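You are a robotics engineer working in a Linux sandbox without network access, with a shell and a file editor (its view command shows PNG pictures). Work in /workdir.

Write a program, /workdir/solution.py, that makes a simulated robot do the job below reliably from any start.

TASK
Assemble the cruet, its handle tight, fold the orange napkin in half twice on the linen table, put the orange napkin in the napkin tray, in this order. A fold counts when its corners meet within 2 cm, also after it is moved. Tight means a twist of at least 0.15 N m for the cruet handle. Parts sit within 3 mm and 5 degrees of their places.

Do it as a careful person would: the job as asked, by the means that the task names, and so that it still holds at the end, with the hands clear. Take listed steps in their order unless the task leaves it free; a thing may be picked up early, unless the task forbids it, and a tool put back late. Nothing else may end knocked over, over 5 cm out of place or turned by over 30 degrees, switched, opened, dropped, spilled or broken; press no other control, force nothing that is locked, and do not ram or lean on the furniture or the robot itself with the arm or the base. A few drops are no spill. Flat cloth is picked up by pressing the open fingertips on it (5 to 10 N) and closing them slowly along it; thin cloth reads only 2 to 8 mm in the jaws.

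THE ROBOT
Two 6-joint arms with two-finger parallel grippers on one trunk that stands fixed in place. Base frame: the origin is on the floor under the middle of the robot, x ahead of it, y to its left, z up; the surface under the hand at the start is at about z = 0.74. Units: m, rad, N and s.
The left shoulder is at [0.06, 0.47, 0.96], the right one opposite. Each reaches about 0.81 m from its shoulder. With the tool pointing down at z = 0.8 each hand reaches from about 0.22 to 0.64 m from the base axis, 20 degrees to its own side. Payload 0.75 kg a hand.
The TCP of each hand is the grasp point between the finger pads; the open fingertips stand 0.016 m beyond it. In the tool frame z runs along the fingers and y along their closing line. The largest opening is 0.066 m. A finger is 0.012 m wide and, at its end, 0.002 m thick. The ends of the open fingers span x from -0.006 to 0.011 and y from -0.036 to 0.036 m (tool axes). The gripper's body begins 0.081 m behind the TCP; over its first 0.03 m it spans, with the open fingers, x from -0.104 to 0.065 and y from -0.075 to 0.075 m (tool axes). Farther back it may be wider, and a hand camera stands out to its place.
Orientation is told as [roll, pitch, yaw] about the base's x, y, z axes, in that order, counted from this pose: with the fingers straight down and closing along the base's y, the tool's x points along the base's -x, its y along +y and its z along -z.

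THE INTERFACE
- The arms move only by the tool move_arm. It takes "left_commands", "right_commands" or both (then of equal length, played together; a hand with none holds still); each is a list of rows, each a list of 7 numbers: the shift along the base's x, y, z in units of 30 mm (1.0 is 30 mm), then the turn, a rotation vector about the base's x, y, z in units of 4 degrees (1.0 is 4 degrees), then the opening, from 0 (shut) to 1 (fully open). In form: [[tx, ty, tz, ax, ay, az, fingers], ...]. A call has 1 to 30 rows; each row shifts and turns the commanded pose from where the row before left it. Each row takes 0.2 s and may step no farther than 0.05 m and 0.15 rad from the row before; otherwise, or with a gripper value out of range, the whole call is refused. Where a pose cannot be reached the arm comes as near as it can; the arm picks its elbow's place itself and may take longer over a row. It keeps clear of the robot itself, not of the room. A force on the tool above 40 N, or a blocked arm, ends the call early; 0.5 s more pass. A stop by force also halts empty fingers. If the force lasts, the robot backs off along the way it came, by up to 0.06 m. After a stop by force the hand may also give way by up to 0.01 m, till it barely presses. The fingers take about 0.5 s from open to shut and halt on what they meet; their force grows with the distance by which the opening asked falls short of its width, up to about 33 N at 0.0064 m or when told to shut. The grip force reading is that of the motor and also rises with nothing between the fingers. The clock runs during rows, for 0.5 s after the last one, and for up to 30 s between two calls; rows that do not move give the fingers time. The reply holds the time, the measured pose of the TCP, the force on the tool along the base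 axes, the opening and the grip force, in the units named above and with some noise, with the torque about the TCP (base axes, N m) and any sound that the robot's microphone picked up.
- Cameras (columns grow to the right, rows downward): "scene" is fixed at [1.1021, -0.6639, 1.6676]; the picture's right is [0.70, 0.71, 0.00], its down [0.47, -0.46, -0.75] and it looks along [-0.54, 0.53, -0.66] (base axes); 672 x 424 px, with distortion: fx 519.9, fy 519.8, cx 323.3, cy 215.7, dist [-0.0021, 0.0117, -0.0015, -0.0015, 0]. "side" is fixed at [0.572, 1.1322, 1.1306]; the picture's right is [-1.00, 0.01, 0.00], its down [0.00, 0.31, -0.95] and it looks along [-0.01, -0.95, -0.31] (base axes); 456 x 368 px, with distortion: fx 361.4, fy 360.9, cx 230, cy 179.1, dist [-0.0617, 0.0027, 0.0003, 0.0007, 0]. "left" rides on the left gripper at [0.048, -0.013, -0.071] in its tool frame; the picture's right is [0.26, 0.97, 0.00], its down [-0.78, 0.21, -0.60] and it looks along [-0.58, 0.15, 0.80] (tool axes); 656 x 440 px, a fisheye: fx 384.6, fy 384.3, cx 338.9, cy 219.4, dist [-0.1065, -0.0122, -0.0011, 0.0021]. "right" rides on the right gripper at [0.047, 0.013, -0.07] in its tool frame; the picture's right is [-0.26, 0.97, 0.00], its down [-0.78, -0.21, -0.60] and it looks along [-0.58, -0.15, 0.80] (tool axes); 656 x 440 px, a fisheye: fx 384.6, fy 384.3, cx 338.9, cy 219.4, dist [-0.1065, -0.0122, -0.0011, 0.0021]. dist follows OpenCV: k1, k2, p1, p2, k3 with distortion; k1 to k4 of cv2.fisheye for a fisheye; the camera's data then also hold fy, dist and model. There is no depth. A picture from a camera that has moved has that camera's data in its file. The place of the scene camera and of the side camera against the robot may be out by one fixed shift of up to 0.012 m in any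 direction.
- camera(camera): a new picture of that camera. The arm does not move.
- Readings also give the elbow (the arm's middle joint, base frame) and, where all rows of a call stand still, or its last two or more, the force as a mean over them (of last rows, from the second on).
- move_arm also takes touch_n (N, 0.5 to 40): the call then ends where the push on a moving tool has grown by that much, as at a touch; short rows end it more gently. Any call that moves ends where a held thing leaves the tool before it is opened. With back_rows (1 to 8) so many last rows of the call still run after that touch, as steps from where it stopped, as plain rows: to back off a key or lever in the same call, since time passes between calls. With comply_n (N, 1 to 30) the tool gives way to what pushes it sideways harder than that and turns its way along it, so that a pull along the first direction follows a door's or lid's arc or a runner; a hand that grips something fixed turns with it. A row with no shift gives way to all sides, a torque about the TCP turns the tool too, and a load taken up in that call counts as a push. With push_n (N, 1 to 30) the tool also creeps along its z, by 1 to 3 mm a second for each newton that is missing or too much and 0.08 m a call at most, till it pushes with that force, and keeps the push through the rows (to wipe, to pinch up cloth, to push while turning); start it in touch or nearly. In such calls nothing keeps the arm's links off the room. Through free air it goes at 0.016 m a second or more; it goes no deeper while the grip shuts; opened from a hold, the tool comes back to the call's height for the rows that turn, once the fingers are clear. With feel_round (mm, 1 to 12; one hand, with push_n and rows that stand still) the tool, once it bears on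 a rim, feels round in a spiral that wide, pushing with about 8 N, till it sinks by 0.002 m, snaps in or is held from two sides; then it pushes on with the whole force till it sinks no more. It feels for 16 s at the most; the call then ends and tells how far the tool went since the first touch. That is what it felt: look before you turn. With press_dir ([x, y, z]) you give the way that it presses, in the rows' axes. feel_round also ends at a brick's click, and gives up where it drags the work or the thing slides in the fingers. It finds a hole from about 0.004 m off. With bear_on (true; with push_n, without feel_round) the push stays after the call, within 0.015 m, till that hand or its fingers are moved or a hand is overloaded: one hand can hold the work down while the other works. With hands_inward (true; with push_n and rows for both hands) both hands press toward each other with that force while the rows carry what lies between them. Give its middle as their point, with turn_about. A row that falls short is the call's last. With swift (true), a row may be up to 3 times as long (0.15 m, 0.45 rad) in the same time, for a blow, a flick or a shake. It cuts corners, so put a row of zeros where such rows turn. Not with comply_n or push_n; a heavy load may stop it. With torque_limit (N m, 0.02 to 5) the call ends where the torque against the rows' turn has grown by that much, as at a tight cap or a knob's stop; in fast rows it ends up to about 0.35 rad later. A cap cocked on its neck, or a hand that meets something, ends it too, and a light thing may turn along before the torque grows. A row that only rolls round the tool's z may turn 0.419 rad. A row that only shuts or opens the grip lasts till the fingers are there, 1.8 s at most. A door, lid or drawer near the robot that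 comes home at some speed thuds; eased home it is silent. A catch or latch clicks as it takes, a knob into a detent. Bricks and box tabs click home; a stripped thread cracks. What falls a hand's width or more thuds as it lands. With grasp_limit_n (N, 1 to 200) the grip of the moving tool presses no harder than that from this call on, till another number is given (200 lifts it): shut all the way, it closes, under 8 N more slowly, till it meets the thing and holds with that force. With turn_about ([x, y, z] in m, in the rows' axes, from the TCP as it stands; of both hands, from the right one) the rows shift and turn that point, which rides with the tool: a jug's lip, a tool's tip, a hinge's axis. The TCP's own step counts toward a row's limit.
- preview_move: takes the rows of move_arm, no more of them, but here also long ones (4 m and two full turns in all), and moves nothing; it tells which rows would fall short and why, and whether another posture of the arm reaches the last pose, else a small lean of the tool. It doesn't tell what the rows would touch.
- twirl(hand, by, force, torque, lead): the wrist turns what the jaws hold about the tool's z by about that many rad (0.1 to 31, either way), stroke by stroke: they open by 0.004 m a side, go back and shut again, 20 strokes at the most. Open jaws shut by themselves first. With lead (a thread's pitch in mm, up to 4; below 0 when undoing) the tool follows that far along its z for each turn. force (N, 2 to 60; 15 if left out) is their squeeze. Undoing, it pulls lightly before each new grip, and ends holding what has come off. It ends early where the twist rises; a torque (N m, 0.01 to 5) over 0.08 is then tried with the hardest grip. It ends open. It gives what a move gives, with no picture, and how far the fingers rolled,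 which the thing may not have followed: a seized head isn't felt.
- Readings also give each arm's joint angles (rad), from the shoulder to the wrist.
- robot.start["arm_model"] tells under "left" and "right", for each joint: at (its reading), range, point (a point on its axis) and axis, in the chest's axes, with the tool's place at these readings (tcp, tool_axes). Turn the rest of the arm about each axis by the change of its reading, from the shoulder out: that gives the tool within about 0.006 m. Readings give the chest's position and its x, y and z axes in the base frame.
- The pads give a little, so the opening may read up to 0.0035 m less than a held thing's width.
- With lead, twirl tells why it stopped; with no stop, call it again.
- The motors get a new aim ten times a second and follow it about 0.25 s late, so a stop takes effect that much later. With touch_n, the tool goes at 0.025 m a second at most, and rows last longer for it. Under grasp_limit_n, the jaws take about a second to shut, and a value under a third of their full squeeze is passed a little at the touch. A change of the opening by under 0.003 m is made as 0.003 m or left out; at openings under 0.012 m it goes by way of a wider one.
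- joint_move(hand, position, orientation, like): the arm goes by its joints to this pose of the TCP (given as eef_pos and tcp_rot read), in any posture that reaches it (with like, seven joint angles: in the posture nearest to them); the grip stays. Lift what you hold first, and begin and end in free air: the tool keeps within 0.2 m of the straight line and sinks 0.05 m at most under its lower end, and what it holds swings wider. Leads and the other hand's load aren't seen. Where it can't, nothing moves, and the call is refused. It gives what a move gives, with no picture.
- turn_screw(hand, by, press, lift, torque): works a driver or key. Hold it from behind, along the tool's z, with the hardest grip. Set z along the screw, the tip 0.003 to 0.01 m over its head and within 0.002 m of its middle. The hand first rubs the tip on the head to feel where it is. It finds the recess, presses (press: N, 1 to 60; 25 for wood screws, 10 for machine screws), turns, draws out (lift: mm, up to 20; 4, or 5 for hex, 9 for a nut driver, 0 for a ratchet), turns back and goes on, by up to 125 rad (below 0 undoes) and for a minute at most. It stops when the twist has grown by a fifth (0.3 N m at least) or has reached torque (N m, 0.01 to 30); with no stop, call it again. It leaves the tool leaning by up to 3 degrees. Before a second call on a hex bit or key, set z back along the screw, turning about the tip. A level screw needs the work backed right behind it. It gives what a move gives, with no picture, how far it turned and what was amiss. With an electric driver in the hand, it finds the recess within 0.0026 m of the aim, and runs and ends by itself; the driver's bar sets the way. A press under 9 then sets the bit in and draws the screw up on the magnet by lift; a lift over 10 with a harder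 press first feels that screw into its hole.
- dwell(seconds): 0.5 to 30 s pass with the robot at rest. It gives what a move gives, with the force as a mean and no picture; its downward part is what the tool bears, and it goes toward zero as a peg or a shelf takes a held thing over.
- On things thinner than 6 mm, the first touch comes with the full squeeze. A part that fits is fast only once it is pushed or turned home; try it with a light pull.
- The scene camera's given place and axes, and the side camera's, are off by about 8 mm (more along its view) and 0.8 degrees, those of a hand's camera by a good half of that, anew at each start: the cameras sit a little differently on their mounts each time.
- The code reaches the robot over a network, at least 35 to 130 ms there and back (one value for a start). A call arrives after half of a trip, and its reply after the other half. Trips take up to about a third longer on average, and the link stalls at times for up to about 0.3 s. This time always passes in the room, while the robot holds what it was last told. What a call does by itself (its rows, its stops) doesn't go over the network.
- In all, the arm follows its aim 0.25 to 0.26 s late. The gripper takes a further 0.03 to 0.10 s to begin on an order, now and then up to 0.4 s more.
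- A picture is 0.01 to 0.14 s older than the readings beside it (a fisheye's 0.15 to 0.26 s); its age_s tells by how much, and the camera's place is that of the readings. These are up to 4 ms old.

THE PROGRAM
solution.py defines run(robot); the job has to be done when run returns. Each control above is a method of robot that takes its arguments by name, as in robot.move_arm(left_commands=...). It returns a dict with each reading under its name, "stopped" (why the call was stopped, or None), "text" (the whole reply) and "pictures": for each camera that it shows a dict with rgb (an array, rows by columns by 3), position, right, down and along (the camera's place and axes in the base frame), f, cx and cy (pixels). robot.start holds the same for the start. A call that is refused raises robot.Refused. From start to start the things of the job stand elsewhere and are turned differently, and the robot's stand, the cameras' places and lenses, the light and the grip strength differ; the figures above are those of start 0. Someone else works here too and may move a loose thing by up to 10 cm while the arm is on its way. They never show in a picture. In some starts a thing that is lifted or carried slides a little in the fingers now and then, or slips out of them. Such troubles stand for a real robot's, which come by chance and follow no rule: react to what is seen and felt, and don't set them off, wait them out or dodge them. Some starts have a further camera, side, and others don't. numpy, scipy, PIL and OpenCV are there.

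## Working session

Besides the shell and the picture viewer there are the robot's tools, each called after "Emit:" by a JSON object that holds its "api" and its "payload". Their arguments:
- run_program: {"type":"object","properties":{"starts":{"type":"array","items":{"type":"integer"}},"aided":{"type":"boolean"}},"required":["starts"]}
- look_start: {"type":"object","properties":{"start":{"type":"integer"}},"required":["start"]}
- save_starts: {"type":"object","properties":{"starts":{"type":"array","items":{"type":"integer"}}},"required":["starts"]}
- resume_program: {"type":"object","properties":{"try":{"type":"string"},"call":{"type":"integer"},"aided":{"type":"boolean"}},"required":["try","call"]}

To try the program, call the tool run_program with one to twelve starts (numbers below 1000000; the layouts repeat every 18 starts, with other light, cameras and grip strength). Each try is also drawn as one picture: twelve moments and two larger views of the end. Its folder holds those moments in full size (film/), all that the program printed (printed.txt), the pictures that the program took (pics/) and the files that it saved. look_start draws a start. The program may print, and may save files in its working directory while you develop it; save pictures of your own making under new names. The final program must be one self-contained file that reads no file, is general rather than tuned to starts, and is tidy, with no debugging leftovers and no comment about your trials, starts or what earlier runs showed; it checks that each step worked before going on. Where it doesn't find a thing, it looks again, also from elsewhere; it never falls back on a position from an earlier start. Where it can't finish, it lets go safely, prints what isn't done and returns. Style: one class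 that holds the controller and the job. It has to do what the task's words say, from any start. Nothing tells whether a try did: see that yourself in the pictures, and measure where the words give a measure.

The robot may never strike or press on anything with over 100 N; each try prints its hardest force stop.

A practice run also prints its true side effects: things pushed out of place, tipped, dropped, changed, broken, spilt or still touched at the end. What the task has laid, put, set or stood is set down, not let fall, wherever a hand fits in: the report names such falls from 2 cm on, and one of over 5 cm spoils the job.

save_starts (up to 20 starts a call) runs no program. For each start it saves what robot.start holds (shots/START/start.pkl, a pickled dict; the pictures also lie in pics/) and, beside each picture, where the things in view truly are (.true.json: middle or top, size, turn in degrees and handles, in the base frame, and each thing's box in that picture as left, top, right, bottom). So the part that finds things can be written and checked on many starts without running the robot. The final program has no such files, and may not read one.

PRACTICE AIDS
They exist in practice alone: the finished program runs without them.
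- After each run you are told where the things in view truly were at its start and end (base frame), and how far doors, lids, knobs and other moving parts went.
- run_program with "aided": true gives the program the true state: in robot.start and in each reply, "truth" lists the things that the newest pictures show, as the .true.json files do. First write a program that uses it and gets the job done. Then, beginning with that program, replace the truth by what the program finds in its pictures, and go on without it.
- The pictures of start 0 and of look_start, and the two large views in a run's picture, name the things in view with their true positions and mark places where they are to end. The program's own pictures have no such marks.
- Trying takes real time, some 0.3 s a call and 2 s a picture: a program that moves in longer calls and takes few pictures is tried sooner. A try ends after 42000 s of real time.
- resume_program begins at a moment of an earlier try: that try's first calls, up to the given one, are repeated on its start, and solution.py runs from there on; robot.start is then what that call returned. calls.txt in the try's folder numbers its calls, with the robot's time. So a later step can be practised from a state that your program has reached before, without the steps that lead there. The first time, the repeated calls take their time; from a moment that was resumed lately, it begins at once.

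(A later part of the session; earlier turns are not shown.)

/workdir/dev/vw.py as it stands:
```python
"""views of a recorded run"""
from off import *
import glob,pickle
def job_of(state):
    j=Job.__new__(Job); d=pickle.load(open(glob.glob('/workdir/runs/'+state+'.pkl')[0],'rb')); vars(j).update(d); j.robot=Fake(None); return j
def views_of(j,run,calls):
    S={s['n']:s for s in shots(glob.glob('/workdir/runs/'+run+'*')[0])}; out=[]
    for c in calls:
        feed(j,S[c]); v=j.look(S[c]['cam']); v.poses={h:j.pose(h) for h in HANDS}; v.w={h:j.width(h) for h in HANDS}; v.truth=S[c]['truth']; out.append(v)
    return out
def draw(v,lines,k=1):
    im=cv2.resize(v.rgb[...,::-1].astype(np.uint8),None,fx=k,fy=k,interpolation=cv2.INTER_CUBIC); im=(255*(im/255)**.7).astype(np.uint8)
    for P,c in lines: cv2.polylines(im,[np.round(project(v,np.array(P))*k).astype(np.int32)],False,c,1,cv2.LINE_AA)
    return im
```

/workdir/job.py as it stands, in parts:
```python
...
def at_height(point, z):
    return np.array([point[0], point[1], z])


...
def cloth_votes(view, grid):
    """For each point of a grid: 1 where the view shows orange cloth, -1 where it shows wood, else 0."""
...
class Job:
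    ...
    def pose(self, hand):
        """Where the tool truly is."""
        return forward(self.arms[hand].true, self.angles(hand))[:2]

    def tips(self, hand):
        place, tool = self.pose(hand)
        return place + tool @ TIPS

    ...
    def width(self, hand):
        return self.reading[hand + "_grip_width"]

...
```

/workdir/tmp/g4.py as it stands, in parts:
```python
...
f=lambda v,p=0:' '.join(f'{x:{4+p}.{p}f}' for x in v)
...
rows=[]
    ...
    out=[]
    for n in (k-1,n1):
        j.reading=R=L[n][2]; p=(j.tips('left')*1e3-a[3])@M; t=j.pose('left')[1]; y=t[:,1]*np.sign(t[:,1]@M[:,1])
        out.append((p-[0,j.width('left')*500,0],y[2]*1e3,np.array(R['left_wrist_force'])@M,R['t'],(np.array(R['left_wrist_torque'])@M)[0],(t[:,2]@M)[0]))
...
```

View /workdir/tmp/m.png

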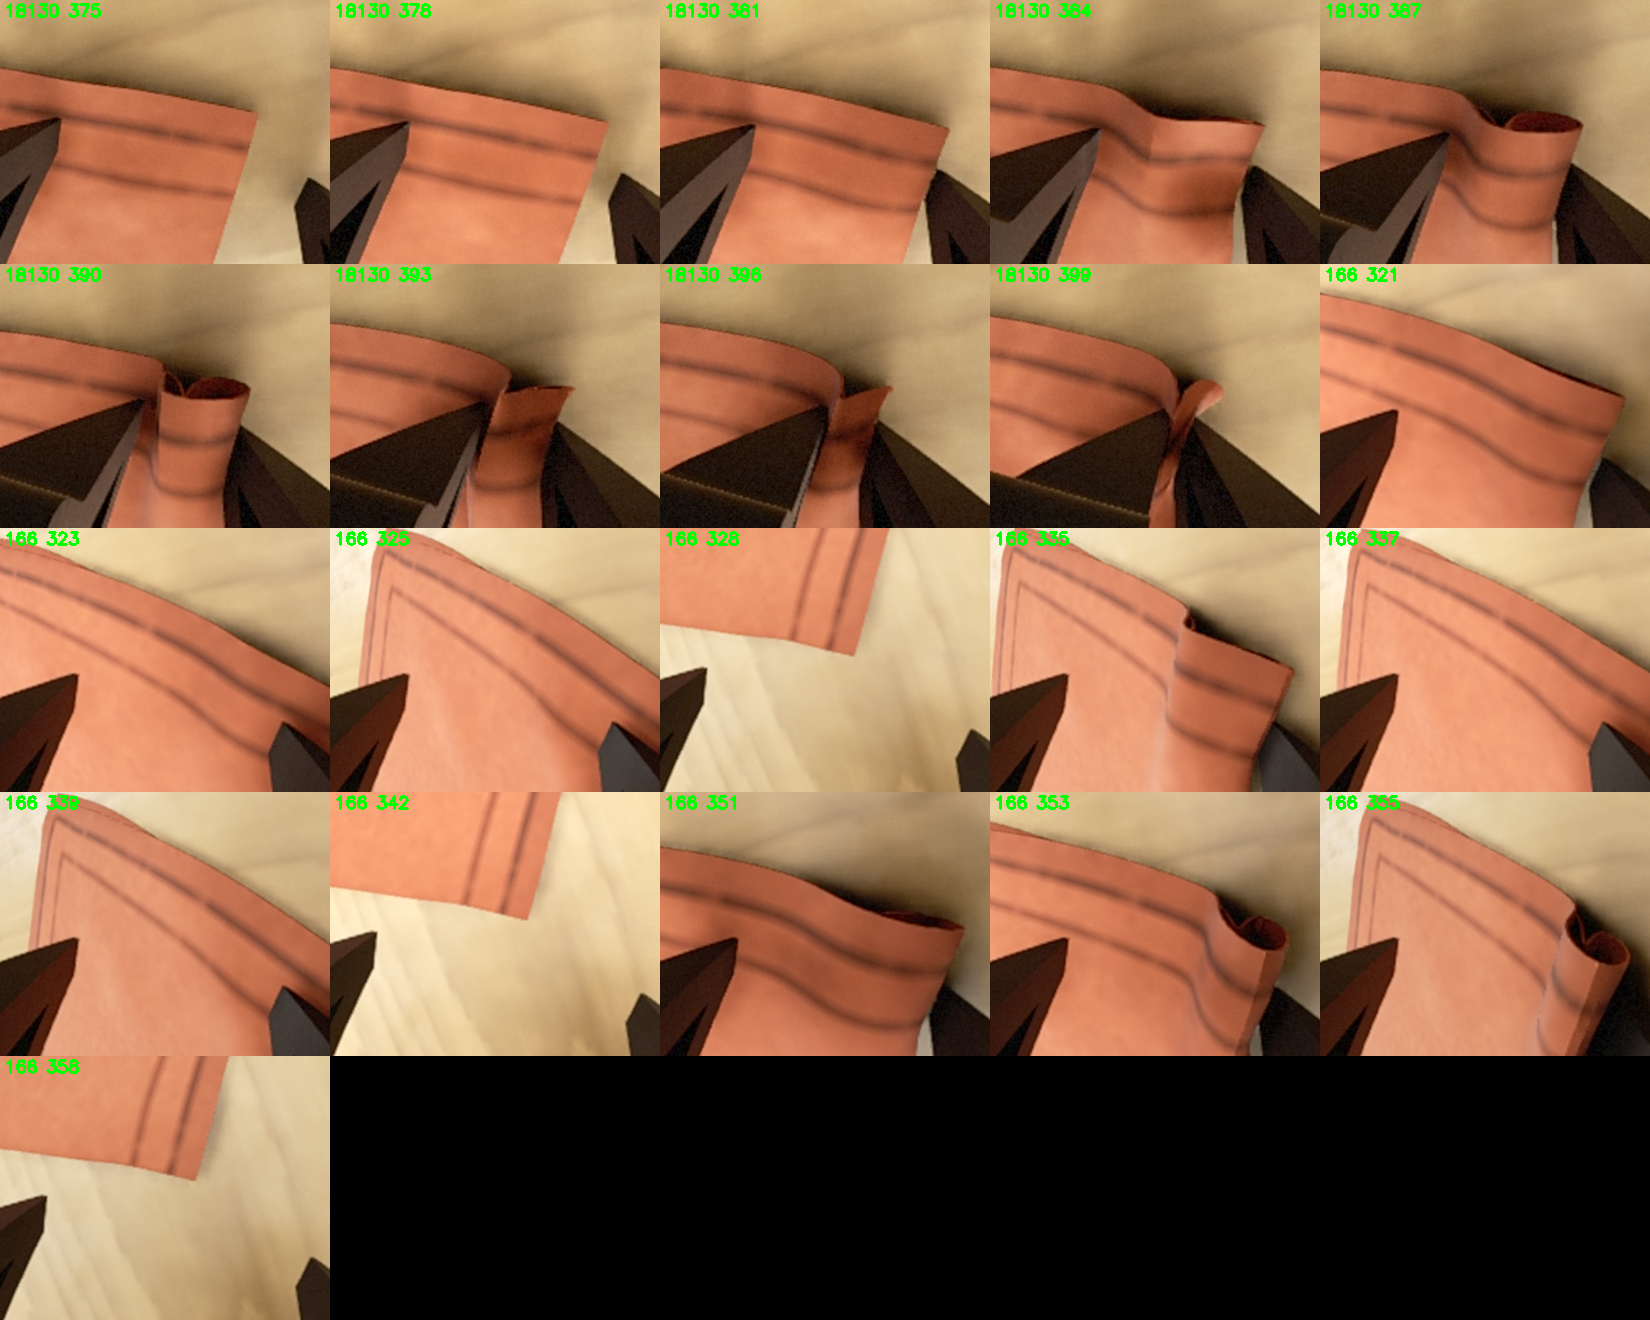

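```bash
cd /workdir && python3 - <<'E'
s=open('tmp/g4.py').read()
i=s.index("    out=[]\n    for n in (k-1,n1)")
s=s[:i]+'''    nu=int(re.findall(r'\\[(\\d+)\\] unmoved',U[:m.end()])[-1]); v=views_of(j,d[14:],[nu])[0]
    j.reading=L[k-1][2]; t=j.pose('left')[1]; pin=at_height(j.tips('left')-M[:,1]*j.width('left')/2,CLOTH_Z+.001)
    A=np.arange(0,.06,.0005)
    def reach(p,w):
        vo=cloth_votes(v,(p+A[:,None]*w)[None])[0]; c=A[vo>0].max(initial=0); o=A[(vo<0)&(A>c)].min(initial=1); return (c+o)*500 if o-c<.003 else np.nan
    dep=np.nanmedian([reach(pin+x*M[:,0],M[:,1]) for x in (-.008,-.004,0,.004)]); xx=np.nanmedian([reach(pin+y*M[:,1],-M[:,0]) for y in (.01,.015,.02,.025)])
    bad=((c[0]-c[3])@M)[1]-((a[0]-a[3])@M)[1]
    rows.append((dep if dep==dep else 99,' '.join([d[-11:-8]+d[-2:],f'depth {dep:.1f} x {xx:.1f} |',f(((a[0]-a[3])@M)[:2]),f'|{m[2]:>4} bad {bad:3.0f} d0',f(((b[0]-a[0])@M)[1:2]),'g',str(L[n1][2]['left_grasp_force']),'#'*int(bad/3)])))
for b,l in sorted(rows): print(l)
'''
open('tmp/g5.py','w').write(s)
E
python3 -W ignore tmp/g5.py 186 189 200 204 207 208
```

```text
18631 depth 33.0 x 14.2 |    7   -6 |  90 bad   8 d0   -1 g 25.9 ##
20450 depth 33.2 x 20.2 |    4   -3 |  74 bad   1 d0    2 g 3.0 
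20053 depth 34.0 x 18.8 |    5   -6 |  83 bad  14 d0    9 g 23.5 ####
18638 depth 34.2 x 18.8 |    2   -3 |  33 bad   1 d0    4 g 31.3 
20049 depth 34.2 x 17.8 |    1   -4 |  43 bad   2 d0    2 g 20.2 
20760 depth 34.5 x 14.2 |    4   -6 |  22 bad   9 d0    3 g 11.4 ##
20870 depth 34.5 x 14.8 |    2   -2 |  61 bad   1 d0    3 g 3.1 
20865 depth 34.8 x 17.8 |    3   -5 |  19 bad   5 d0    1 g 29.9 #
20047 depth 35.0 x 16.0 |    4   -7 |  19 bad   5 d0    4 g 32.9 #
20758 depth 35.0 x 16.2 |    3   -4 |  65 bad  22 d0    2 g 4.2 #######
20866 depth 35.0 x 19.2 |   -2   -3 |  36 bad   1 d0    1 g 32.8 
20872 depth 35.0 x 16.2 |   -2   -2 |  73 bad  15 d0    0 g 4.4 ####
20052 depth 35.2 x 15.2 |    5   -6 |  21 bad   4 d0    4 g 18.4 #
20457 depth 35.2 x 18.8 |   -2   -1 |  65 bad   2 d0    2 g 3.7 
20869 depth 35.2 x 16.2 |    2   -5 |  38 bad   8 d0    0 g 32.9 ##
18632 depth 35.5 x 15.2 |    1   -2 |  65 bad   1 d0   -3 g 3.6 
18637 depth 35.5 x 14.8 |    6   -8 |  78 bad   5 d0   -1 g 31.0 #
18933 depth 35.5 x 14.2 |    7  -11 |  89 bad   3 d0   -2 g 20.8 #
18940 depth 35.5 x 18.8 |    3   -5 |  59 bad   2 d0    1 g 4.6 
18945 depth 35.5 x 15.2 |    4    1 |  22 bad   1 d0    3 g 30.9 
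20048 depth 35.5 x 15.2 |    4   -5 |  21 bad   6 d0   -1 g 30.6 #
20452 depth 35.5 x 16.8 |    2   -4 |  45 bad   2 d0    1 g 19.5 
20764 depth 35.8 x 20.2 |   -0   -3 |  61 bad   2 d0   -2 g 2.8 
20868 depth 35.8 x 17.2 |   -3    1 |  24 bad  18 d0   15 g 31.0 ######
20871 depth 35.8 x 17.0 |    2   -5 |  73 bad   6 d0    7 g 22.9 ##
20875 depth 36.0 x 15.8 |    2   -2 |  32 bad  14 d0   15 g 4.9 ####
18639 depth 36.3 x 17.2 |    0   -2 |  61 bad   2 d0    0 g 4.6 
20456 depth 36.3 x 17.0 |   -2   -0 |  64 bad   0 d0    0 g 6.6 
20759 depth 36.3 x 18.3 |    2   -5 |  25 bad  26 d0   31 g 22.1 ########
20867 depth 36.3 x 18.5 |   -1    2 |  23 bad  25 d0   26 g 32.9 ########
20874 depth 36.3 x 17.2 |    2    1 |  56 bad   6 d0    4 g 2.6 ##
18636 depth 36.5 x 15.5 |    1   -5 |  19 bad   3 d0   -5 g 31.2 #
18941 depth 36.5 x 17.8 |    8   -5 |  85 bad  10 d0   -0 g 30.0 ###
18946 depth 36.5 x 18.3 |    4   -1 |  64 bad   1 d0   -2 g 4.9 
18944 depth 36.8 x 18.3 |    3   -1 |  55 bad   1 d0   -1 g 5.1 
20050 depth 36.8 x 16.8 |    5   -6 |  22 bad  25 d0   17 g 5.5 ########
20051 depth 36.8 x 17.2 |    3    1 |  31 bad  18 d0   17 g 4.2 #####
20755 depth 36.8 x 17.0 |    5   -7 |  81 bad  20 d0   12 g 32.1 ######
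20761 depth 36.8 x 17.8 |    2   -5 |  78 bad   6 d0    4 g 24.1 ##
18635 depth 37.0 x 16.0 |    5   -8 |  21 bad  11 d0   14 g 31.8 ###
18943 depth 37.0 x 14.1 |    7   -8 |  84 bad   4 d0    2 g 20.8 #
20054 depth 37.2 x 16.8 |    2   -6 |  20 bad  11 d0   13 g 32.5 ###
20873 depth 37.5 x 16.8 |    2   -4 |  37 bad   4 d0   -3 g 32.9 #
20876 depth 37.8 x 17.2 |    4   -1 |  39 bad   3 d0    0 g 33.3 
18942 depth 38.0 x 15.8 |    6   -8 |  85 bad  15 d0    1 g 22.3 ####
20762 depth 39.2 x 18.5 |    2   -1 |  63 bad   1 d0   -5 g 3.5 
20454 depth 44.0 x 7.0 |  -56    1 |  64 bad  -0 d0   -8 g 4.4 
```

```bash
cd /workdir && ls && cat src/70_napkin.py
```

```text
__pycache__
build.sh
dev
job.py
mont.py
pics
rep.sh
runs
shots
solution.py
src
start0
tmp

    # ---- Taking hold of cloth ----

    def press(self, hand, pose):
        """Go down from a pose until the fingertips press with about 7 N; returns the place that they are kept from."""
        self.settle(hand, pose, TIPS, 0.0015)
        level, depth = self.tips(hand)[2], 0.012
        for _ in range(4):
            self.lower(hand, depth, step=0.004)
            level -= depth
            depth = 0.0045 - (self.tips(hand)[2] - level)
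            if depth < 0.0008:
                break
        return at_height(self.tips(hand), level)

    def outward(self, hand, place):
        return bearing(heading(place - self.arms[hand].true.points[0]))

    def shut(self, hand, poses, openings):
        """Shut the fingers slowly on the napkin while the hand goes through poses."""
        self.taken[hand] = poses[-1]
        if self.follow({hand: poses}, rest=5, openings=openings):
            self.set_opening([hand], 0, rows=6)
            self.reset_aim(hand)

    def pinch(self, hand, poses, openings, give=0.0):
        """Press the fingertips down from the first pose and shut them slowly, along the others."""
        (place, tool), self.arms[hand].opening = poses[0], openings[0]
        self.move({hand: (place + 0.06 * UP, tool)})
        self.check_unmoved([hand])
        self.move({hand: (place + 0.005 * UP, tool)}, step=0.02)
        shift = self.press(hand, poses[0]) - place - tool @ TIPS + give - 0.003 * self.outward(hand, place)
        self.shut(hand, [(place + shift, tool) for place, tool in poses], openings)
        self.check_hold([hand])

    def nip(self, hand, spot, yaw):
        """Pinch up a pleat that runs along yaw."""
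        self.pinch(hand, [self.tips_at(hand, spot + 0.009 * UP, pointing_down(yaw))] * 7, np.linspace(0.044, 0, 7))

    def scoop(self, hand, spot, yaw, tilts):
        """Take up an edge on the left of yaw: one finger rests on a spot while the other sweeps the edge up to it."""
        openings = np.linspace(0.064, 0, 9)
        poses = [self.tips_at(hand, off(Record(origin=spot, yaw=yaw), 0, opening / 2, 0.01),
                              turn(-tilt * bearing(yaw)) @ pointing_down(yaw))
                 for opening, tilt in zip(openings, np.linspace(*tilts, 9))]
        self.pinch(hand, poses, openings, 0.003 * bearing(yaw - np.pi / 2))

    def spade_pose(self, hand, corner, style, ahead, aside, height=0.006, progress=1.0, swivel=0.0):
        """The pose with one finger slanting above the other, the lower one's tip ahead and inboard of a corner."""
        side, (slant, roll) = SIDE[hand], [np.interp(progress, (0, 1), angles) for angles in (style.slants, style.rolls)]
        tool = pitched(hand, corner.yaw - side * (slant + swivel), style.pitch - swivel / 8, 0.0, style.spin - side * roll)
        tips = off(corner, ahead, -side * aside, height) + (style.opening / 2 + 0.002) * upper_side(tool)
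        return tips - tool @ TIPS, tool

    def slip_under(self, hand, corner, style, entry):
        """Slip the lower finger under a raised edge, so far from its corner, and slide it to where it is to grip."""
        self.arms[hand].opening = style.opening
        goals = [{hand: self.spade_pose(hand, corner, style, *point)} for point in (
            (-0.02, entry - 0.008, 0.035, 0), (-0.022, entry, style.height, 0), (0.018, entry, style.height, 0),
            (0.018, max(entry - 0.04, style.grip[1]), 0.006, 0.67), style.grip)]
        self.move(*goals[:2])
        self.move(*goals[2:], step=0.01)

    def margin(self, hand, corner, style):
        """How far the cloth reaches outward from the lower finger; somewhat too far if its edge is out of sight."""
        (ahead, aside), outward = style.grip, np.arange(0, 0.045, 0.001)
        line = np.array([[off(corner, ahead + 0.01, SIDE[hand] * (out - aside), 0.007) for out in outward]])
        votes = cloth_votes(self.look(hand), line)[0]
        return outward[votes > 0].max(initial=0 if (votes < 0).any() else aside + 0.009)

    def grip_corner(self, hand, corner, style):
        """Shift along the edge that lies on the lower finger until its corner is where it should be, and grip."""
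        for _ in range(5):
            excess = self.margin(hand, corner, style) - style.grip[1]
            shift = 0.0 if -0.0125 < excess < 0.0055 else excess
            if shift:
                corner.origin = off(corner, 0, SIDE[hand] * shift)
                self.move({hand: self.spade_pose(hand, corner, style, *style.grip)}, step=0.005)
            if shift <= 0:
                break
        self.grips[hand] = Record(margin=style.grip[1] + excess - shift, spin=style.spin)
        self.shut_on_lower_finger(hand, corner, style)

    def shut_on_lower_finger(self, hand, corner, style):
        place, tool = self.spade_pose(hand, corner, style, *style.grip, swivel=style.swivel)
        if style.swivel:
            self.move({hand: (place, tool)}, step=0.01)
        openings = np.linspace(style.opening, 0, 7)
        self.shut(hand, [(place + (opening - style.opening) / 2 * upper_side(tool), tool) for opening in openings], openings)

    def hover(self, hand, corner, style, height):
        spot = off(corner, 0, SIDE[hand] * (height - 0.05), height)
        self.move({hand: self.holding(hand, spot, pitched(hand, corner.yaw, 0.15, style.lean, style.spin))}, step=0.035)

    def find_corner(self, hand, corner, style):
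        """The place of a corner, seen from close above."""
        side, self.arms[hand].opening = SIDE[hand], OPENING
        self.hover(hand, corner, style, 0.06)
        seen = fit_edges([self.look(hand)], corner, [(0.06, 0), (0, 0), (0, -0.04 * side)][::side], 0.05, 0.5)
        if not seen:
            raise Missed("a corner of the napkin is not where it should be")
        return seen.origin

    def take_corner(self, hand, corner, style, raised_points):
        """Grip a corner flat, by way of the point of its hem that the other hand raises for each try."""
        for closeness, raised in zip((1.0, 0.85), raised_points):
            place = self.find_corner(hand, corner, style)
            corner = Record(origin=place, yaw=heading(raised - place) + SIDE[hand] * np.pi / 2)
            self.check_hold(set(HANDS) - {hand})
            self.slip_under(hand, corner, style, norm((raised - place)[:2]) - closeness * style.gap)
            self.grip_corner(hand, corner, style)
            if self.holds_cloth(hand):
                return corner
            self.lift_off([hand])
        raise Missed("a corner of the napkin could not be gripped")

    def holding(self, hand, spot, tool, way=None):
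        """The pose with the fingertips at a spot, leaning that way, or from the shoulder, as far as it takes to reach."""
        axis = np.cross(self.outward(hand, spot) if way is None else way, UP)
        poses = [(spot - leaning @ TIPS, leaning) for leaning in (turn(lean * axis) @ tool for lean in np.arange(0, 1.1, 0.03))]
        return next((pose for pose in poses if self.reaches(hand, pose)), poses[-1])

    def holds_cloth(self, hand):
        return 0.0008 < self.width(hand) < 0.014

    def check_hold(self, hands):
        if not all(map(self.holds_cloth, hands)):
            raise Missed("the napkin is not in the fingers")

    def drop_flaps(self, poses, way, width):
        """Open the hands with the fingers on the cloth's side at rest, so that the held corners fall flat that way."""
        openings = np.linspace(0, width, 5)
        paths = {}
        for hand, (place, tool) in poses.items():
            aside = at_height(tool[:, 1] * np.sign(tool[:, 1] @ way), abs(tool[2, 1]))
            paths[hand] = [self.holding(hand, place + tool @ TIPS + opening / 2 * aside, tool) for opening in openings]
        self.follow(paths, rest=3, openings=openings)
        self.lift_off(poses, 0.004 * way)

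    def lift_off(self, hands, shift=0.0):
        self.move(*[{hand: self.holding(hand, self.tips(hand) + shift + rise * UP, self.pose(hand)[1]) for hand in hands}
                    for rise in (0.005, 0.08)], step=0.015)

    def let_go(self, hands):
        self.set_opening(hands, 0.06)
        self.lift_off(hands)

    def set_down(self):
        """Take what the hands hold of the napkin back to where they took it, let it go and draw the hands out."""
        poses = {hand: (place + 0.025 * UP, tool) for hand, (place, tool) in self.taken.items()
                 if self.arms[hand].opening == 0 and self.holds_cloth(hand)}
        for hand in set(HANDS) - set(poses):
            self.draw_out(hand)
        if poses:
            self.move(poses, step=0.015)
            self.set_opening(poses, 0.055)
        for hand in poses:
            self.draw_out(hand)

    def draw_out(self, hand):
        self.lift_off([hand], -0.045 * at_height(self.pose(hand)[1][:, 2], 0))

    # ---- Folding the napkin ----

    def slide_napkin(self, hem):
        """Draw the open napkin by its leading half until its near hem lies where both hands can slip under it."""
        def at(hand, frame, height):
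            spot = off(frame, 0.255 if shift[0] > -0.015 else 0.06, 0.135 * SIDE[hand], height)
            return self.tips_at(hand, spot, pointing_down(heading(self.outward(hand, spot))))

        shift, spin = OPEN_HEM.origin - hem.origin, OPEN_HEM.yaw - hem.yaw
        self.set_opening(HANDS, 0.015, rows=1)
        self.move({hand: at(hand, hem, 0.07) for hand in HANDS})
        self.check_unmoved(HANDS)
        self.move({hand: at(hand, hem, 0.02) for hand in HANDS})
        frames = [Record(origin=hem.origin + t * shift, yaw=hem.yaw + t * spin) for t in np.linspace(0, 1, 20)]
        levels = {hand: self.press(hand, at(hand, hem, 0.01))[2] - TABLE_Z for hand in HANDS}
        self.follow({hand: [at(hand, frame, levels[hand]) for frame in frames] for hand in HANDS}, push_n=4)
        self.lift_off(HANDS)

    def take_hem(self, hem):
        """Take the near hem by its corners: each hand in turn raises it for the other."""
        self.nip("left", off(hem, 0.012), hem.yaw)
        tool = turn(-0.65 * bearing(hem.yaw)) @ pointing_down(hem.yaw - 0.25)
        self.move({"left": self.holding("left", off(hem, 0.02, 0, 0.06), tool)}, step=0.015)
        corner = Record(origin=off(hem, -0.015, -0.135), yaw=hem.yaw - 0.1)
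        self.take_corner("right", corner, UNDER_PLEAT, repeat(off(hem, 0.008)))
        self.let_go(["left"])
        corner = Record(origin=off(hem, -0.035, 0.12), yaw=hem.yaw + 0.14)
        self.hover("left", corner, UNDER_CORNER, 0.1)
        self.take_corner("left", corner, UNDER_CORNER, self.raise_corner(hem))

    def raise_corner(self, hem):
        """Hold the right corner up so that the hem hangs taut from it, farther out each time."""
        for aside in (0.147, 0.175):
            spot = off(hem, 0.04, self.grips["right"].margin - aside, 0.16)
            self.move({"right": self.holding("right", spot, pitched("right", 0.3, -0.1, 0.3))})
            yield spot - 0.022 * bearing(hem.yaw)

    def off_centre(self):
        """How far left of the held hem's middle the middle between the hands is."""
        return (self.grips["right"].margin - self.grips["left"].margin) / 2

    def hem_poses(self, hem, ahead, height, pitch=0.0, lean=0.28):
        """Poses that hold the hem by its corners, ahead of the line on which it is to lie."""
        return {hand: self.holding(hand, off(hem, ahead, self.off_centre() + SIDE[hand] * self.span / 2, height),
                                   pitched(hand, hem.yaw, pitch, lean, grip.spin), bearing(hem.yaw) if pitch < 0 else None)
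                for hand, grip in self.grips.items()}

    def lower_hem(self, hem, by_corners=True):
        """The hem that lies on the table under the hands, found by its corners or else by its line alone."""
        views = [self.look(camera) for camera in ("scene", *HANDS)]
        if by_corners:
            return fit_edges(views, hem, [(0.04, HALF), (0, HALF), (0, -HALF), (0.04, -HALF)], 0.03, 0.12) or hem
        line = fit_edges(views, hem, [(0, HALF - 0.02), (0, 0.02 - HALF)], 0.03, 0.08) or hem
        return Record(origin=off(hem, (line.origin - hem.origin) @ bearing(line.yaw)), yaw=line.yaw)

    def stretch(self, hem, length, *point):
        """Part the hands until the edge between them holds them back."""
        for self.span in length - sum(grip.margin for grip in self.grips.values()) + np.arange(-0.012, 0.05, 0.007):
            self.move(self.hem_poses(hem, *point), step=0.018, rest=2)
            lag = self.span - norm(self.tips("left") - self.tips("right"))
            if lag > 0.005:
                break
        self.span -= lag - 0.002
        self.check_hold(HANDS)

    def hang(self):
        """Lift the napkin over the place where it is to lie."""
        self.stretch(OPEN_HEM, 2 * HALF, 0.05, 0.13)
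        self.move(self.hem_poses(OPEN_HEM, 0.09, 0.35), self.hem_poses(FOLDED_HEM, -0.02, 0.35), step=0.02, rest=10)

    def lay_leg(self, hem, leg):
        """Lead the held hem along a leg that is aimed at the lower hem; returns the last poses."""
        aim = Record(origin=off(hem, *HEM_AIM[:2]), yaw=hem.yaw + HEM_AIM[2])
        path = [self.hem_poses(aim, *point) for point in leg]
        self.move(*path, step=0.012)
        self.check_hold(HANDS)
        return path[-1]

    def lay_folded(self):
        """Lay the lower half of the hanging napkin down and bring the upper half back, anew if that drags it along."""
        hem = Record(origin=off(FOLDED_HEM, 0.003, -0.008), yaw=FOLDED_HEM.yaw + 0.015)
        self.lay_leg(hem, LAYING_OUT)
        hem = self.lower_hem(hem, by_corners=False)
        for leg in (LAYING_BACK, LAYING_ANEW, LAYING_ANEW):
            self.lay_leg(hem, leg)
            before = self.lower_hem(hem)
            poses = self.lay_leg(before, LAYING_DOWN)
            limit = Record(origin=off(before, -0.014), yaw=before.yaw)
            hem = self.lower_hem(limit)
            if all((off(hem, 0, left) - limit.origin) @ bearing(limit.yaw) > -0.001 for left in (-HALF, HALF)):
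                break
        self.drop_flaps(poses, -bearing(before.yaw), 0.04)

    def take_pair(self, fold, pair):
        """The left hand scoops up the fold and raises the strip's end for the right to grip its two open corners."""
        fold.origin = self.find_corner("left", fold, UNDER_PAIR)
        self.scoop("left", off(fold, 0.017, -0.034), fold.yaw, next(self.bites))
        top, tool = off(fold, 0.023, -0.05, 0.058), turn(-0.8 * bearing(fold.yaw)) @ pointing_down(fold.yaw)
        self.move({"left": self.holding("left", top, tool)}, step=0.015)
        self.check_lifted("left", off(fold, 0.012, -0.04), off(fold, 0.012, -0.075))
        pair.origin = self.take_corner("right", pair, UNDER_FOLD, repeat(top - 0.02 * bearing(fold.yaw))).origin

    def take_fold(self, fold, pair):
        """The left hand lets the fold go and grips its corner flat, by way of the hem that the right now raises."""
        tool = pitched("right", pair.yaw + UNDER_FOLD.slants[1] + UNDER_FOLD.swivel, 0.7, 0.0, -0.1)
        poses = {"left": self.holding("left", off(fold, 0.015, -0.055, 0.04), self.pose("left")[1])}
        self.move({"right": self.holding("right", off(pair, *UNDER_FOLD.grip, 0.02), tool), **poses}, step=0.01)
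        self.drop_flaps(poses, bearing(fold.yaw + np.pi / 2), 0.05)
        fold = Record(origin=off(fold, -0.015, -0.01), yaw=fold.yaw)
        self.hover("left", fold, UNDER_PAIR, 0.08)
        self.move({"right": self.holding("right", off(pair, 0.024, 0.046, 0.06), tool)}, step=0.01)
        self.check_lifted("right", off(pair, 0.025, 0.015), off(pair, 0.025, 0.045))
        self.take_corner("left", fold, UNDER_PAIR, repeat(off(pair, 0.004, 0.046)))

    def far_end(self, end, radius):
        """The strip's end that lies on the table, found by its two free corners."""
        half = STRIP / 2
        views, pair = [self.look(camera) for camera in ("scene", *HANDS)], Record(origin=off(end, 0, -half), yaw=end.yaw)
        pair = fit_edges(views, pair, [(-0.08, 0), (0, 0), (0, 0.16)], radius, 4 * radius) or pair
        return Record(origin=off(pair, END_AIM[0], END_AIM[1] - self.span / 2), yaw=pair.yaw + 0.01)

    def flip_end(self):
        """Draw the strip within reach by its near end and turn that end over onto the far one."""
        end = FAR_END
        self.stretch(end, STRIP, -0.17, 0.09, 0.2, 0.42)
        if self.span > STRIP - 0.022:
            raise Missed("the napkin's layers have parted")
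        for leg, radius in zip(FLIPPING, (0.0, 0.07, 0.03)):
            self.check_hold(HANDS)
            end = self.far_end(end, radius) if radius else end
            self.move(*[self.hem_poses(end, *point, 0.42) for point in leg], step=0.012)
        self.drop_flaps(self.hem_poses(end, *FLIPPING[-1][-1], 0.42), bearing(end.yaw), 0.04)

    def near_hem(self):
        napkin = self.find_napkin(SPREAD)
        return Record(origin=napkin.corners[:2].mean(0), yaw=heading(napkin.corners[0] - napkin.corners[1]) - np.pi / 2)

    def first_fold(self):
        hem = self.near_hem()
        for slack in (0.015, 0.03):
            if norm(hem.origin - OPEN_HEM.origin) > slack or abs(hem.yaw - OPEN_HEM.yaw) > 3.5 * slack:
                self.slide_napkin(hem)
                hem = self.near_hem()
        self.take_hem(hem)
        self.hang()
        self.lay_folded()
        self.find_napkin(HALVED)

    def second_fold(self):
        strip = self.find_napkin(HALVED)
        fold, pair = [Record(origin=corner, yaw=strip.yaw) for corner in strip.corners[:2]]
        self.take_pair(fold, pair)
        self.take_fold(fold, pair)
        self.flip_end()
        self.find_napkin(QUARTERED)

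    # ---- Putting the napkin away ----

    def take_side(self, square):
        """Grip all layers flat at the middle of the first fold, which the right hand raises by the second."""
        spine = Record(origin=square.corners[0], yaw=square.yaw)
        side = Record(origin=off(spine, HALF), yaw=spine.yaw - np.pi / 2)
        self.scoop("right", off(spine, 0.045, -0.028), spine.yaw + np.pi / 2, (0.04, 0.08))
        self.move({"right": self.holding("right", off(spine, 0.04, -0.035, 0.055), pitched("right", spine.yaw, 0.55, 0.4))}, step=0.01)
        self.move({"left": self.spade_pose("left", side, UNDER_SIDE, -0.08, 0.06, 0.12)}, step=0.035)
        self.slip_under("left", side, UNDER_SIDE, 0.105)
        self.move({"right": self.holding("right", off(spine, 0.04, -0.035, 0.02), pitched("right", spine.yaw, 0.55, 0.4))}, step=0.01)
        self.shut_on_lower_finger("left", side, UNDER_SIDE)
        self.check_hold(["left"])
        self.drop_flaps({"right": self.pose("right")}, -bearing(spine.yaw), 0.05)
        self.move({"right": self.holding("right", off(spine, 0, -0.25, 0.22), pointing_down(0.9))}, step=0.04)
        return side

    def lay_in_tray(self, side, tray):
        """Draw the folded napkin over the tray's rim and lay it down on the floor of the tray."""
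        def at(spot, yaw, pitch):
            return {"left": self.holding("left", spot, pitched("left", yaw, pitch, 0.0, UNDER_SIDE.spin))}

        path = [at(off(tray, ahead, 0, height), tray.yaw - np.pi, pitch) for ahead, height, pitch in CARRYING]
        self.move(at(self.tips("left") + 0.03 * UP, side.yaw, 0.7), *path, step=0.012)
        self.drop_flaps(path[-1], bearing(tray.yaw), 0.03)

    def put_away(self):
        tray = self.find_tray()
        side = self.take_side(self.find_napkin(QUARTERED))
        again = square_rim([self.look("scene")], tray.origin)
        if again and again.merit > SURE and norm(again.origin - tray.origin) > 0.025:
            tray = again
        self.lay_in_tray(side, tray)
        inside = (self.find_napkin(QUARTERED).points - tray.origin) @ turn(UP * tray.yaw)[:, :2]
        if np.mean(np.abs(inside).max(1) < RIM / 2) < 0.95:
            raise Unfinished("the napkin is not within the tray's rim")
```

```bash
cd /workdir && cat src/60_napkin_see.py && cat src/80_run.py && cat tmp/nap.py && cat tmp/whole.py && cat dev/n4.py
```

```text
    # ---- Seeing the napkin and its tray ----

    def stand_back(self, ahead=0.3, aside=0.24):
        self.move({hand: self.tips_at(hand, np.array([ahead, aside * SIDE[hand], TABLE_Z + 0.23]),
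                                      pointing_down(-0.9 * SIDE[hand])) for hand in HANDS}, step=0.04)
        for hand in HANDS:
            self.reset_aim(hand)

    def overviews(self):
        """Pictures of the table from all cameras, with the hands somewhere else each time."""
        for spot in ((0.3, 0.24), (0.26, 0.4), (0.4, 0.45)):
            self.stand_back(*spot)
            yield [self.look(camera) for camera in ("scene", *HANDS)]

    def find_napkin(self, shape):
        """The outline of the napkin, which has to lie flat in that shape."""
        for views in self.overviews():
            for self.napkin in (cloth_outline(views, shape.yaw), cloth_outline(views[:1], shape.yaw)):
                if self.napkin and np.abs(self.napkin.size - shape.size - 0.008).max() < 0.036:
                    return self.napkin
        raise Unfinished(f"the napkin is not seen to lie {shape.name}")

    def check_unmoved(self, hands):
        """Before the fingers come down on the napkin, see that it still lies where it was found."""
        points = self.napkin.points[None, ::5]
        votes = sum(cloth_votes(view, points) / norm(points - view.place) for view in map(self.look, ("scene", *hands)))
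        if np.mean(votes < 0) * self.napkin.size.min() > 0.035:
            raise Missed("the napkin has been moved")

    def check_lifted(self, hand, start, end):
        """See that no layer has stayed on the table along a line from which the napkin was raised."""
        if np.mean(cloth_votes(self.look(hand), np.linspace(start, end, 20)[None]) > 0) > 0.4:
            raise Missed("a layer of the napkin has stayed on the table")

    def find_tray(self):
        """The middle of the napkin tray's rim and the way across it that leads to the left."""
        for spot, yaw in (((0.45, 0.3), 0.0), ((0.45, 0.3), -1.57), ((0.45, 0.45), 0.0), ((0.6, 0.3), 0.0)):
            self.move({"left": viewpoint(at_height(spot, TABLE_Z), 0.25, yaw, 0.13)}, step=0.04)
            tray = square_rim([self.look("scene"), self.look("left")], at_height(spot, RIM_Z))
            if tray:
                return tray
        raise Unfinished("the napkin tray is not to be seen")

    # ---- The whole job ----

    def persist(self, step):
        """Do a step, beginning anew when the napkin was missed."""
        for attempts_left in (3, 2, 1, 0):
            try:
                return step()
            except Missed:
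                if not attempts_left:
                    raise
                self.set_down()

    def run(self):
        steps = [("looking round", self.survey), ("assembling the cruet", self.assemble_cruet),
                 ("the napkin's first fold", self.first_fold), ("its second fold", self.second_fold),
                 ("putting it in the napkin tray", self.put_away)]
        try:
            while steps:
                self.persist(steps[0][1])
                steps.pop(0)
            print("The cruet is assembled and the folded napkin lies in its tray.")
        except (Unfinished, self.robot.Refused) as trouble:
            print(f"Stopped because {trouble}. Not done: {', '.join(name for name, _ in steps)}.")
            self.set_down()
        self.stand_back()


def run(robot):
    Job(robot).run()
import sys; sys.path[:0]=['/workdir/dev']
from n4 import *
class Y(N4):
    def assemble_cruet(j): pass
def run(robot): Y(robot).run()
import sys; sys.path[:0]=['/workdir/dev']
from n4 import *
def run(robot): N4(robot).run()
"""tracing on top of the napkin pipeline"""
from tr import *
import os,job
del Exp.tips
def variant():
    n=int(open('/workdir/tmp/variant').read()); open('/workdir/tmp/variant','w').write(str(n+1)); return n
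def i(v): return str(np.round(np.array(v)*1e3).astype(int).tolist()).replace(', ',',')
def rel(f,p): return (p-at_height(f.origin,0))@turn(UP*f.yaw)
_fit=job.fit_edges
class N4(Trace):
    grips={}; stage=0; limit=.035; busy=('orange napkin',)
    def __init__(j,robot,state=None):
        super().__init__(robot,state); j.bites=cycle(BITES)
        for h in HANDS: j.arms[h].ranges=np.array([[-3.054,3.054],[-1.815,1.2217],[.035,3.107],[-3.054,3.054],[-1.83,2.199],[-3.054,3.054]])
        def fit(views,frame,path,*a):
            r=_fit(views,frame,path,*a); C=j.T(False)[0]
            if not r: print(f'[{j.robot.n}] NO FIT',i(rel(frame,C))); return r
            K=np.array(path)[1:-1]; Q=rel(r,C)
            print(f'[{j.robot.n}] fit {r.merit:.2f} moved',i(rel(frame,r.origin)[:2]),i(r.yaw-frame.yaw),'true',*[f'{k}'+i(Q[k,:2]-p) for p in K for k in range(4) if norm(Q[k]-[*p,0])<.03]); j.frame=r
            return r
        job.fit_edges=fit
    def watch(j):
        j.busy=tuple(set(j.busy)|{'orange napkin'}); super().watch()
    def T(j,new=True):
        if new: j.robot.camera(camera='scene')
        t=j.robot.true('orange napkin')
        return (np.array(t['own_corners'])-UP*.74,t['top_z']-.74) if t else (np.zeros((4,3)),0)
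    def W(j): return 'w'+i([j.width(h)*10 for h in HANDS])
    def state(j,l,yaw=None,new=True):
        C,top=j.T(new); M=turn(UP*(j.frame.yaw if yaw is None else yaw))[:,:2]
        pairs=((0,3),(1,2)) if j.stage<2 else ((3,2),(0,2),(1,2),(0,3),(0,1),(3,1)); g=max(norm(C[a]-C[b]) for a,b in pairs)
        print(f'[{j.robot.n}] ##',l,*[f'{a}-{b}'+i((C[a]-C[b])@M) for a,b in pairs[:3]],'z',i(C[:,2]),'gap',i(g),'top',i(top))
        return g
    def C(j,l,*cams):
        j.pics(*cams); C,top=j.T(); print(f'[{j.robot.n}]',l,i(C),j.W(),*[h[0]+i(j.tips(h)-UP*.74) for h in HANDS]); return C+UP*.74
    def held_at(j,hand,new=False):
        C=j.T(new)[0]+UP*.74; return hand[0]+' '+' '.join(f'{k}'+i((C[k]-j.tips(hand))@j.pose(hand)[1]) for k in range(4) if norm(C[k]-j.tips(hand))<.07 and C[k,2]>.746)
    def find_napkin(j,*a,**k):
        n=super().find_napkin(*a,**k); C=j.T(False)[0]
        print(f'[{j.robot.n}] found',i(n.corners[:,:2]),'size',i(n.size),'yaw',round(n.yaw,2),'fill',round(n.area/n.size.prod(),2),'err',i([e for e in (norm((C-c)[:,:2]).min() for c in n.corners) if e<.06])); return n
    def find_tray(j):
        t=super().find_tray(); T=j.robot.true('napkin tray'); print(f'[{j.robot.n}] tray',round(t.merit,2),i(t.origin),round(np.degrees(t.yaw)),T and (i(T['centre']),T['yaw'])); return t
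    def shut_on_lower_finger(j,h,corner,style):
        C=j.T(False)[0]; Q=rel(corner,C)
        print(f'[{j.robot.n}] margin',i(j.grips[h].margin),'moved',i(rel(corner,j.frame.origin)[1]),'tip',i(rel(corner,j.tips(h)-UP*.74-(j.width(h)/2+.002)*upper_side(j.pose(h)[1]))),*[f'{k}'+i(Q[k]) for k in range(4) if norm(Q[k])<.07]); return super().shut_on_lower_finger(h,corner,style)
    def shut(j,h,*a):
        super().shut(h,*a); print(f'[{j.robot.n}] shut',j.W(),j.held_at(h,True))
    def set_down(j):
        print(f'[{j.robot.n}] FAIL set_down',sys.exc_info()[1]); super().set_down()
    def check_unmoved(j,hands):
        P=j.napkin.points[None,::5]; V=[]; look=j.look; j.look=lambda c:V.append(look(c)) or V[-1]
        try: super().check_unmoved(hands)
        finally: del j.look; v=sum(cloth_votes(x,P)/norm(P-x.place) for x in V); print(f'[{j.robot.n}] unmoved {np.mean(v<0):.3f} {np.mean(v>0):.2f}')
    def first_fold(j): j.save('cruet'); super().first_fold()
    def take_fold(j,*a):
        j.args=a; j.save('pair'); super().take_fold(*a)
    def take_hem(j,hem):
        j.hem=hem; j.save('take'); return super().take_hem(hem)
    def hang(j):
        j.save('two'); super().hang(); print('span',i(j.span),j.W(),j.held_at('left',True),j.held_at('right')); j.save('hang')
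    def drop_flaps(j,poses,*a):
        j.T(); print(f'[{j.robot.n}] drop',j.W(),*[j.held_at(h)+' at'+i(rel(j.frame,j.tips(h))-UP*.74) for h in poses],i(rel(j.frame,j.T(False)[0])[1:3]) if j.stage==1 else ''); super().drop_flaps(poses,*a)
    def lay_folded(j,*a):
        r=super().lay_folded(*a); j.stage=1; j.state('fold1'); j.save('fold1'); return r
    def lay_leg(j,hem,leg):
        j.leg=leg
        if leg is job.LAYING_ANEW: print(f'[{j.robot.n}] FAIL anew',i(rel(j.frame,j.T(False)[0])))
        return super().lay_leg(hem,leg)
    def lower_hem(j,*a,**k):
        V=[]; look=j.look; j.look=lambda c:V.append(look(c)) or V[-1]
        try: h=super().lower_hem(*a,**k)
        finally: del j.look
        A=np.arange(.13,.23,.001)
        if j.leg is job.LAYING_DOWN: print('   ## creep',i(rel(a[0],np.array([off(h,0,y) for y in (HALF,-HALF)]))[:,0]-.014),'fold at',i([A[cloth_votes(v,np.array([[off(h,x,y,.004) for x in A]]))[0]>0].max(initial=0) for v,y in zip(V[1:],(.15,-.15))]),'tips',*[i(rel(h,j.tips(x))[:2]) for x in HANDS])
        return h
    def flip_end(j,*a):
        j.args=a; j.save('held2'); r=super().flip_end(*a); j.stage=2; j.state(f'fold2 span {j.span:.3f}'); j.save('fold2'); return r
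    def top_view(j):
        c=j.robot.true('orange napkin')['centre']; j.set_opening(HANDS,.066,1)
        j.move({'left':j.holding('left',np.array([c[0]-.06,c[1]+.07,.92]),pointing_down(-.9)),'right':j.holding('right',np.array([.3,-.24,.97]),pointing_down(.9))},step=.04); j.pics('left'); print('TOP',j.robot.n)
    def scoop(j,*a):
        super().scoop(*a)
        if j.stage==2: j.state('held3',new=False)
    def lay_in_tray(j,*a):
        j.state('held4'); j.args=a; j.save('held4')
        super().lay_in_tray(*a); j.move({'left':viewpoint(at_height(a[1].origin,TABLE_Z),.2,0,.06)}); j.pics('left'); j.state('tray',0); print(j.robot.true('napkin tray')['centre'],i(np.array(j.robot.true('orange napkin')['corners'])-a[1].origin))
    def fresh(j,n):
        j.robot.n=n; j.reading=j.robot.start
        for h in HANDS: j.arms[h].opening=j.width(h); j.reset_aim(h)
        return j
```

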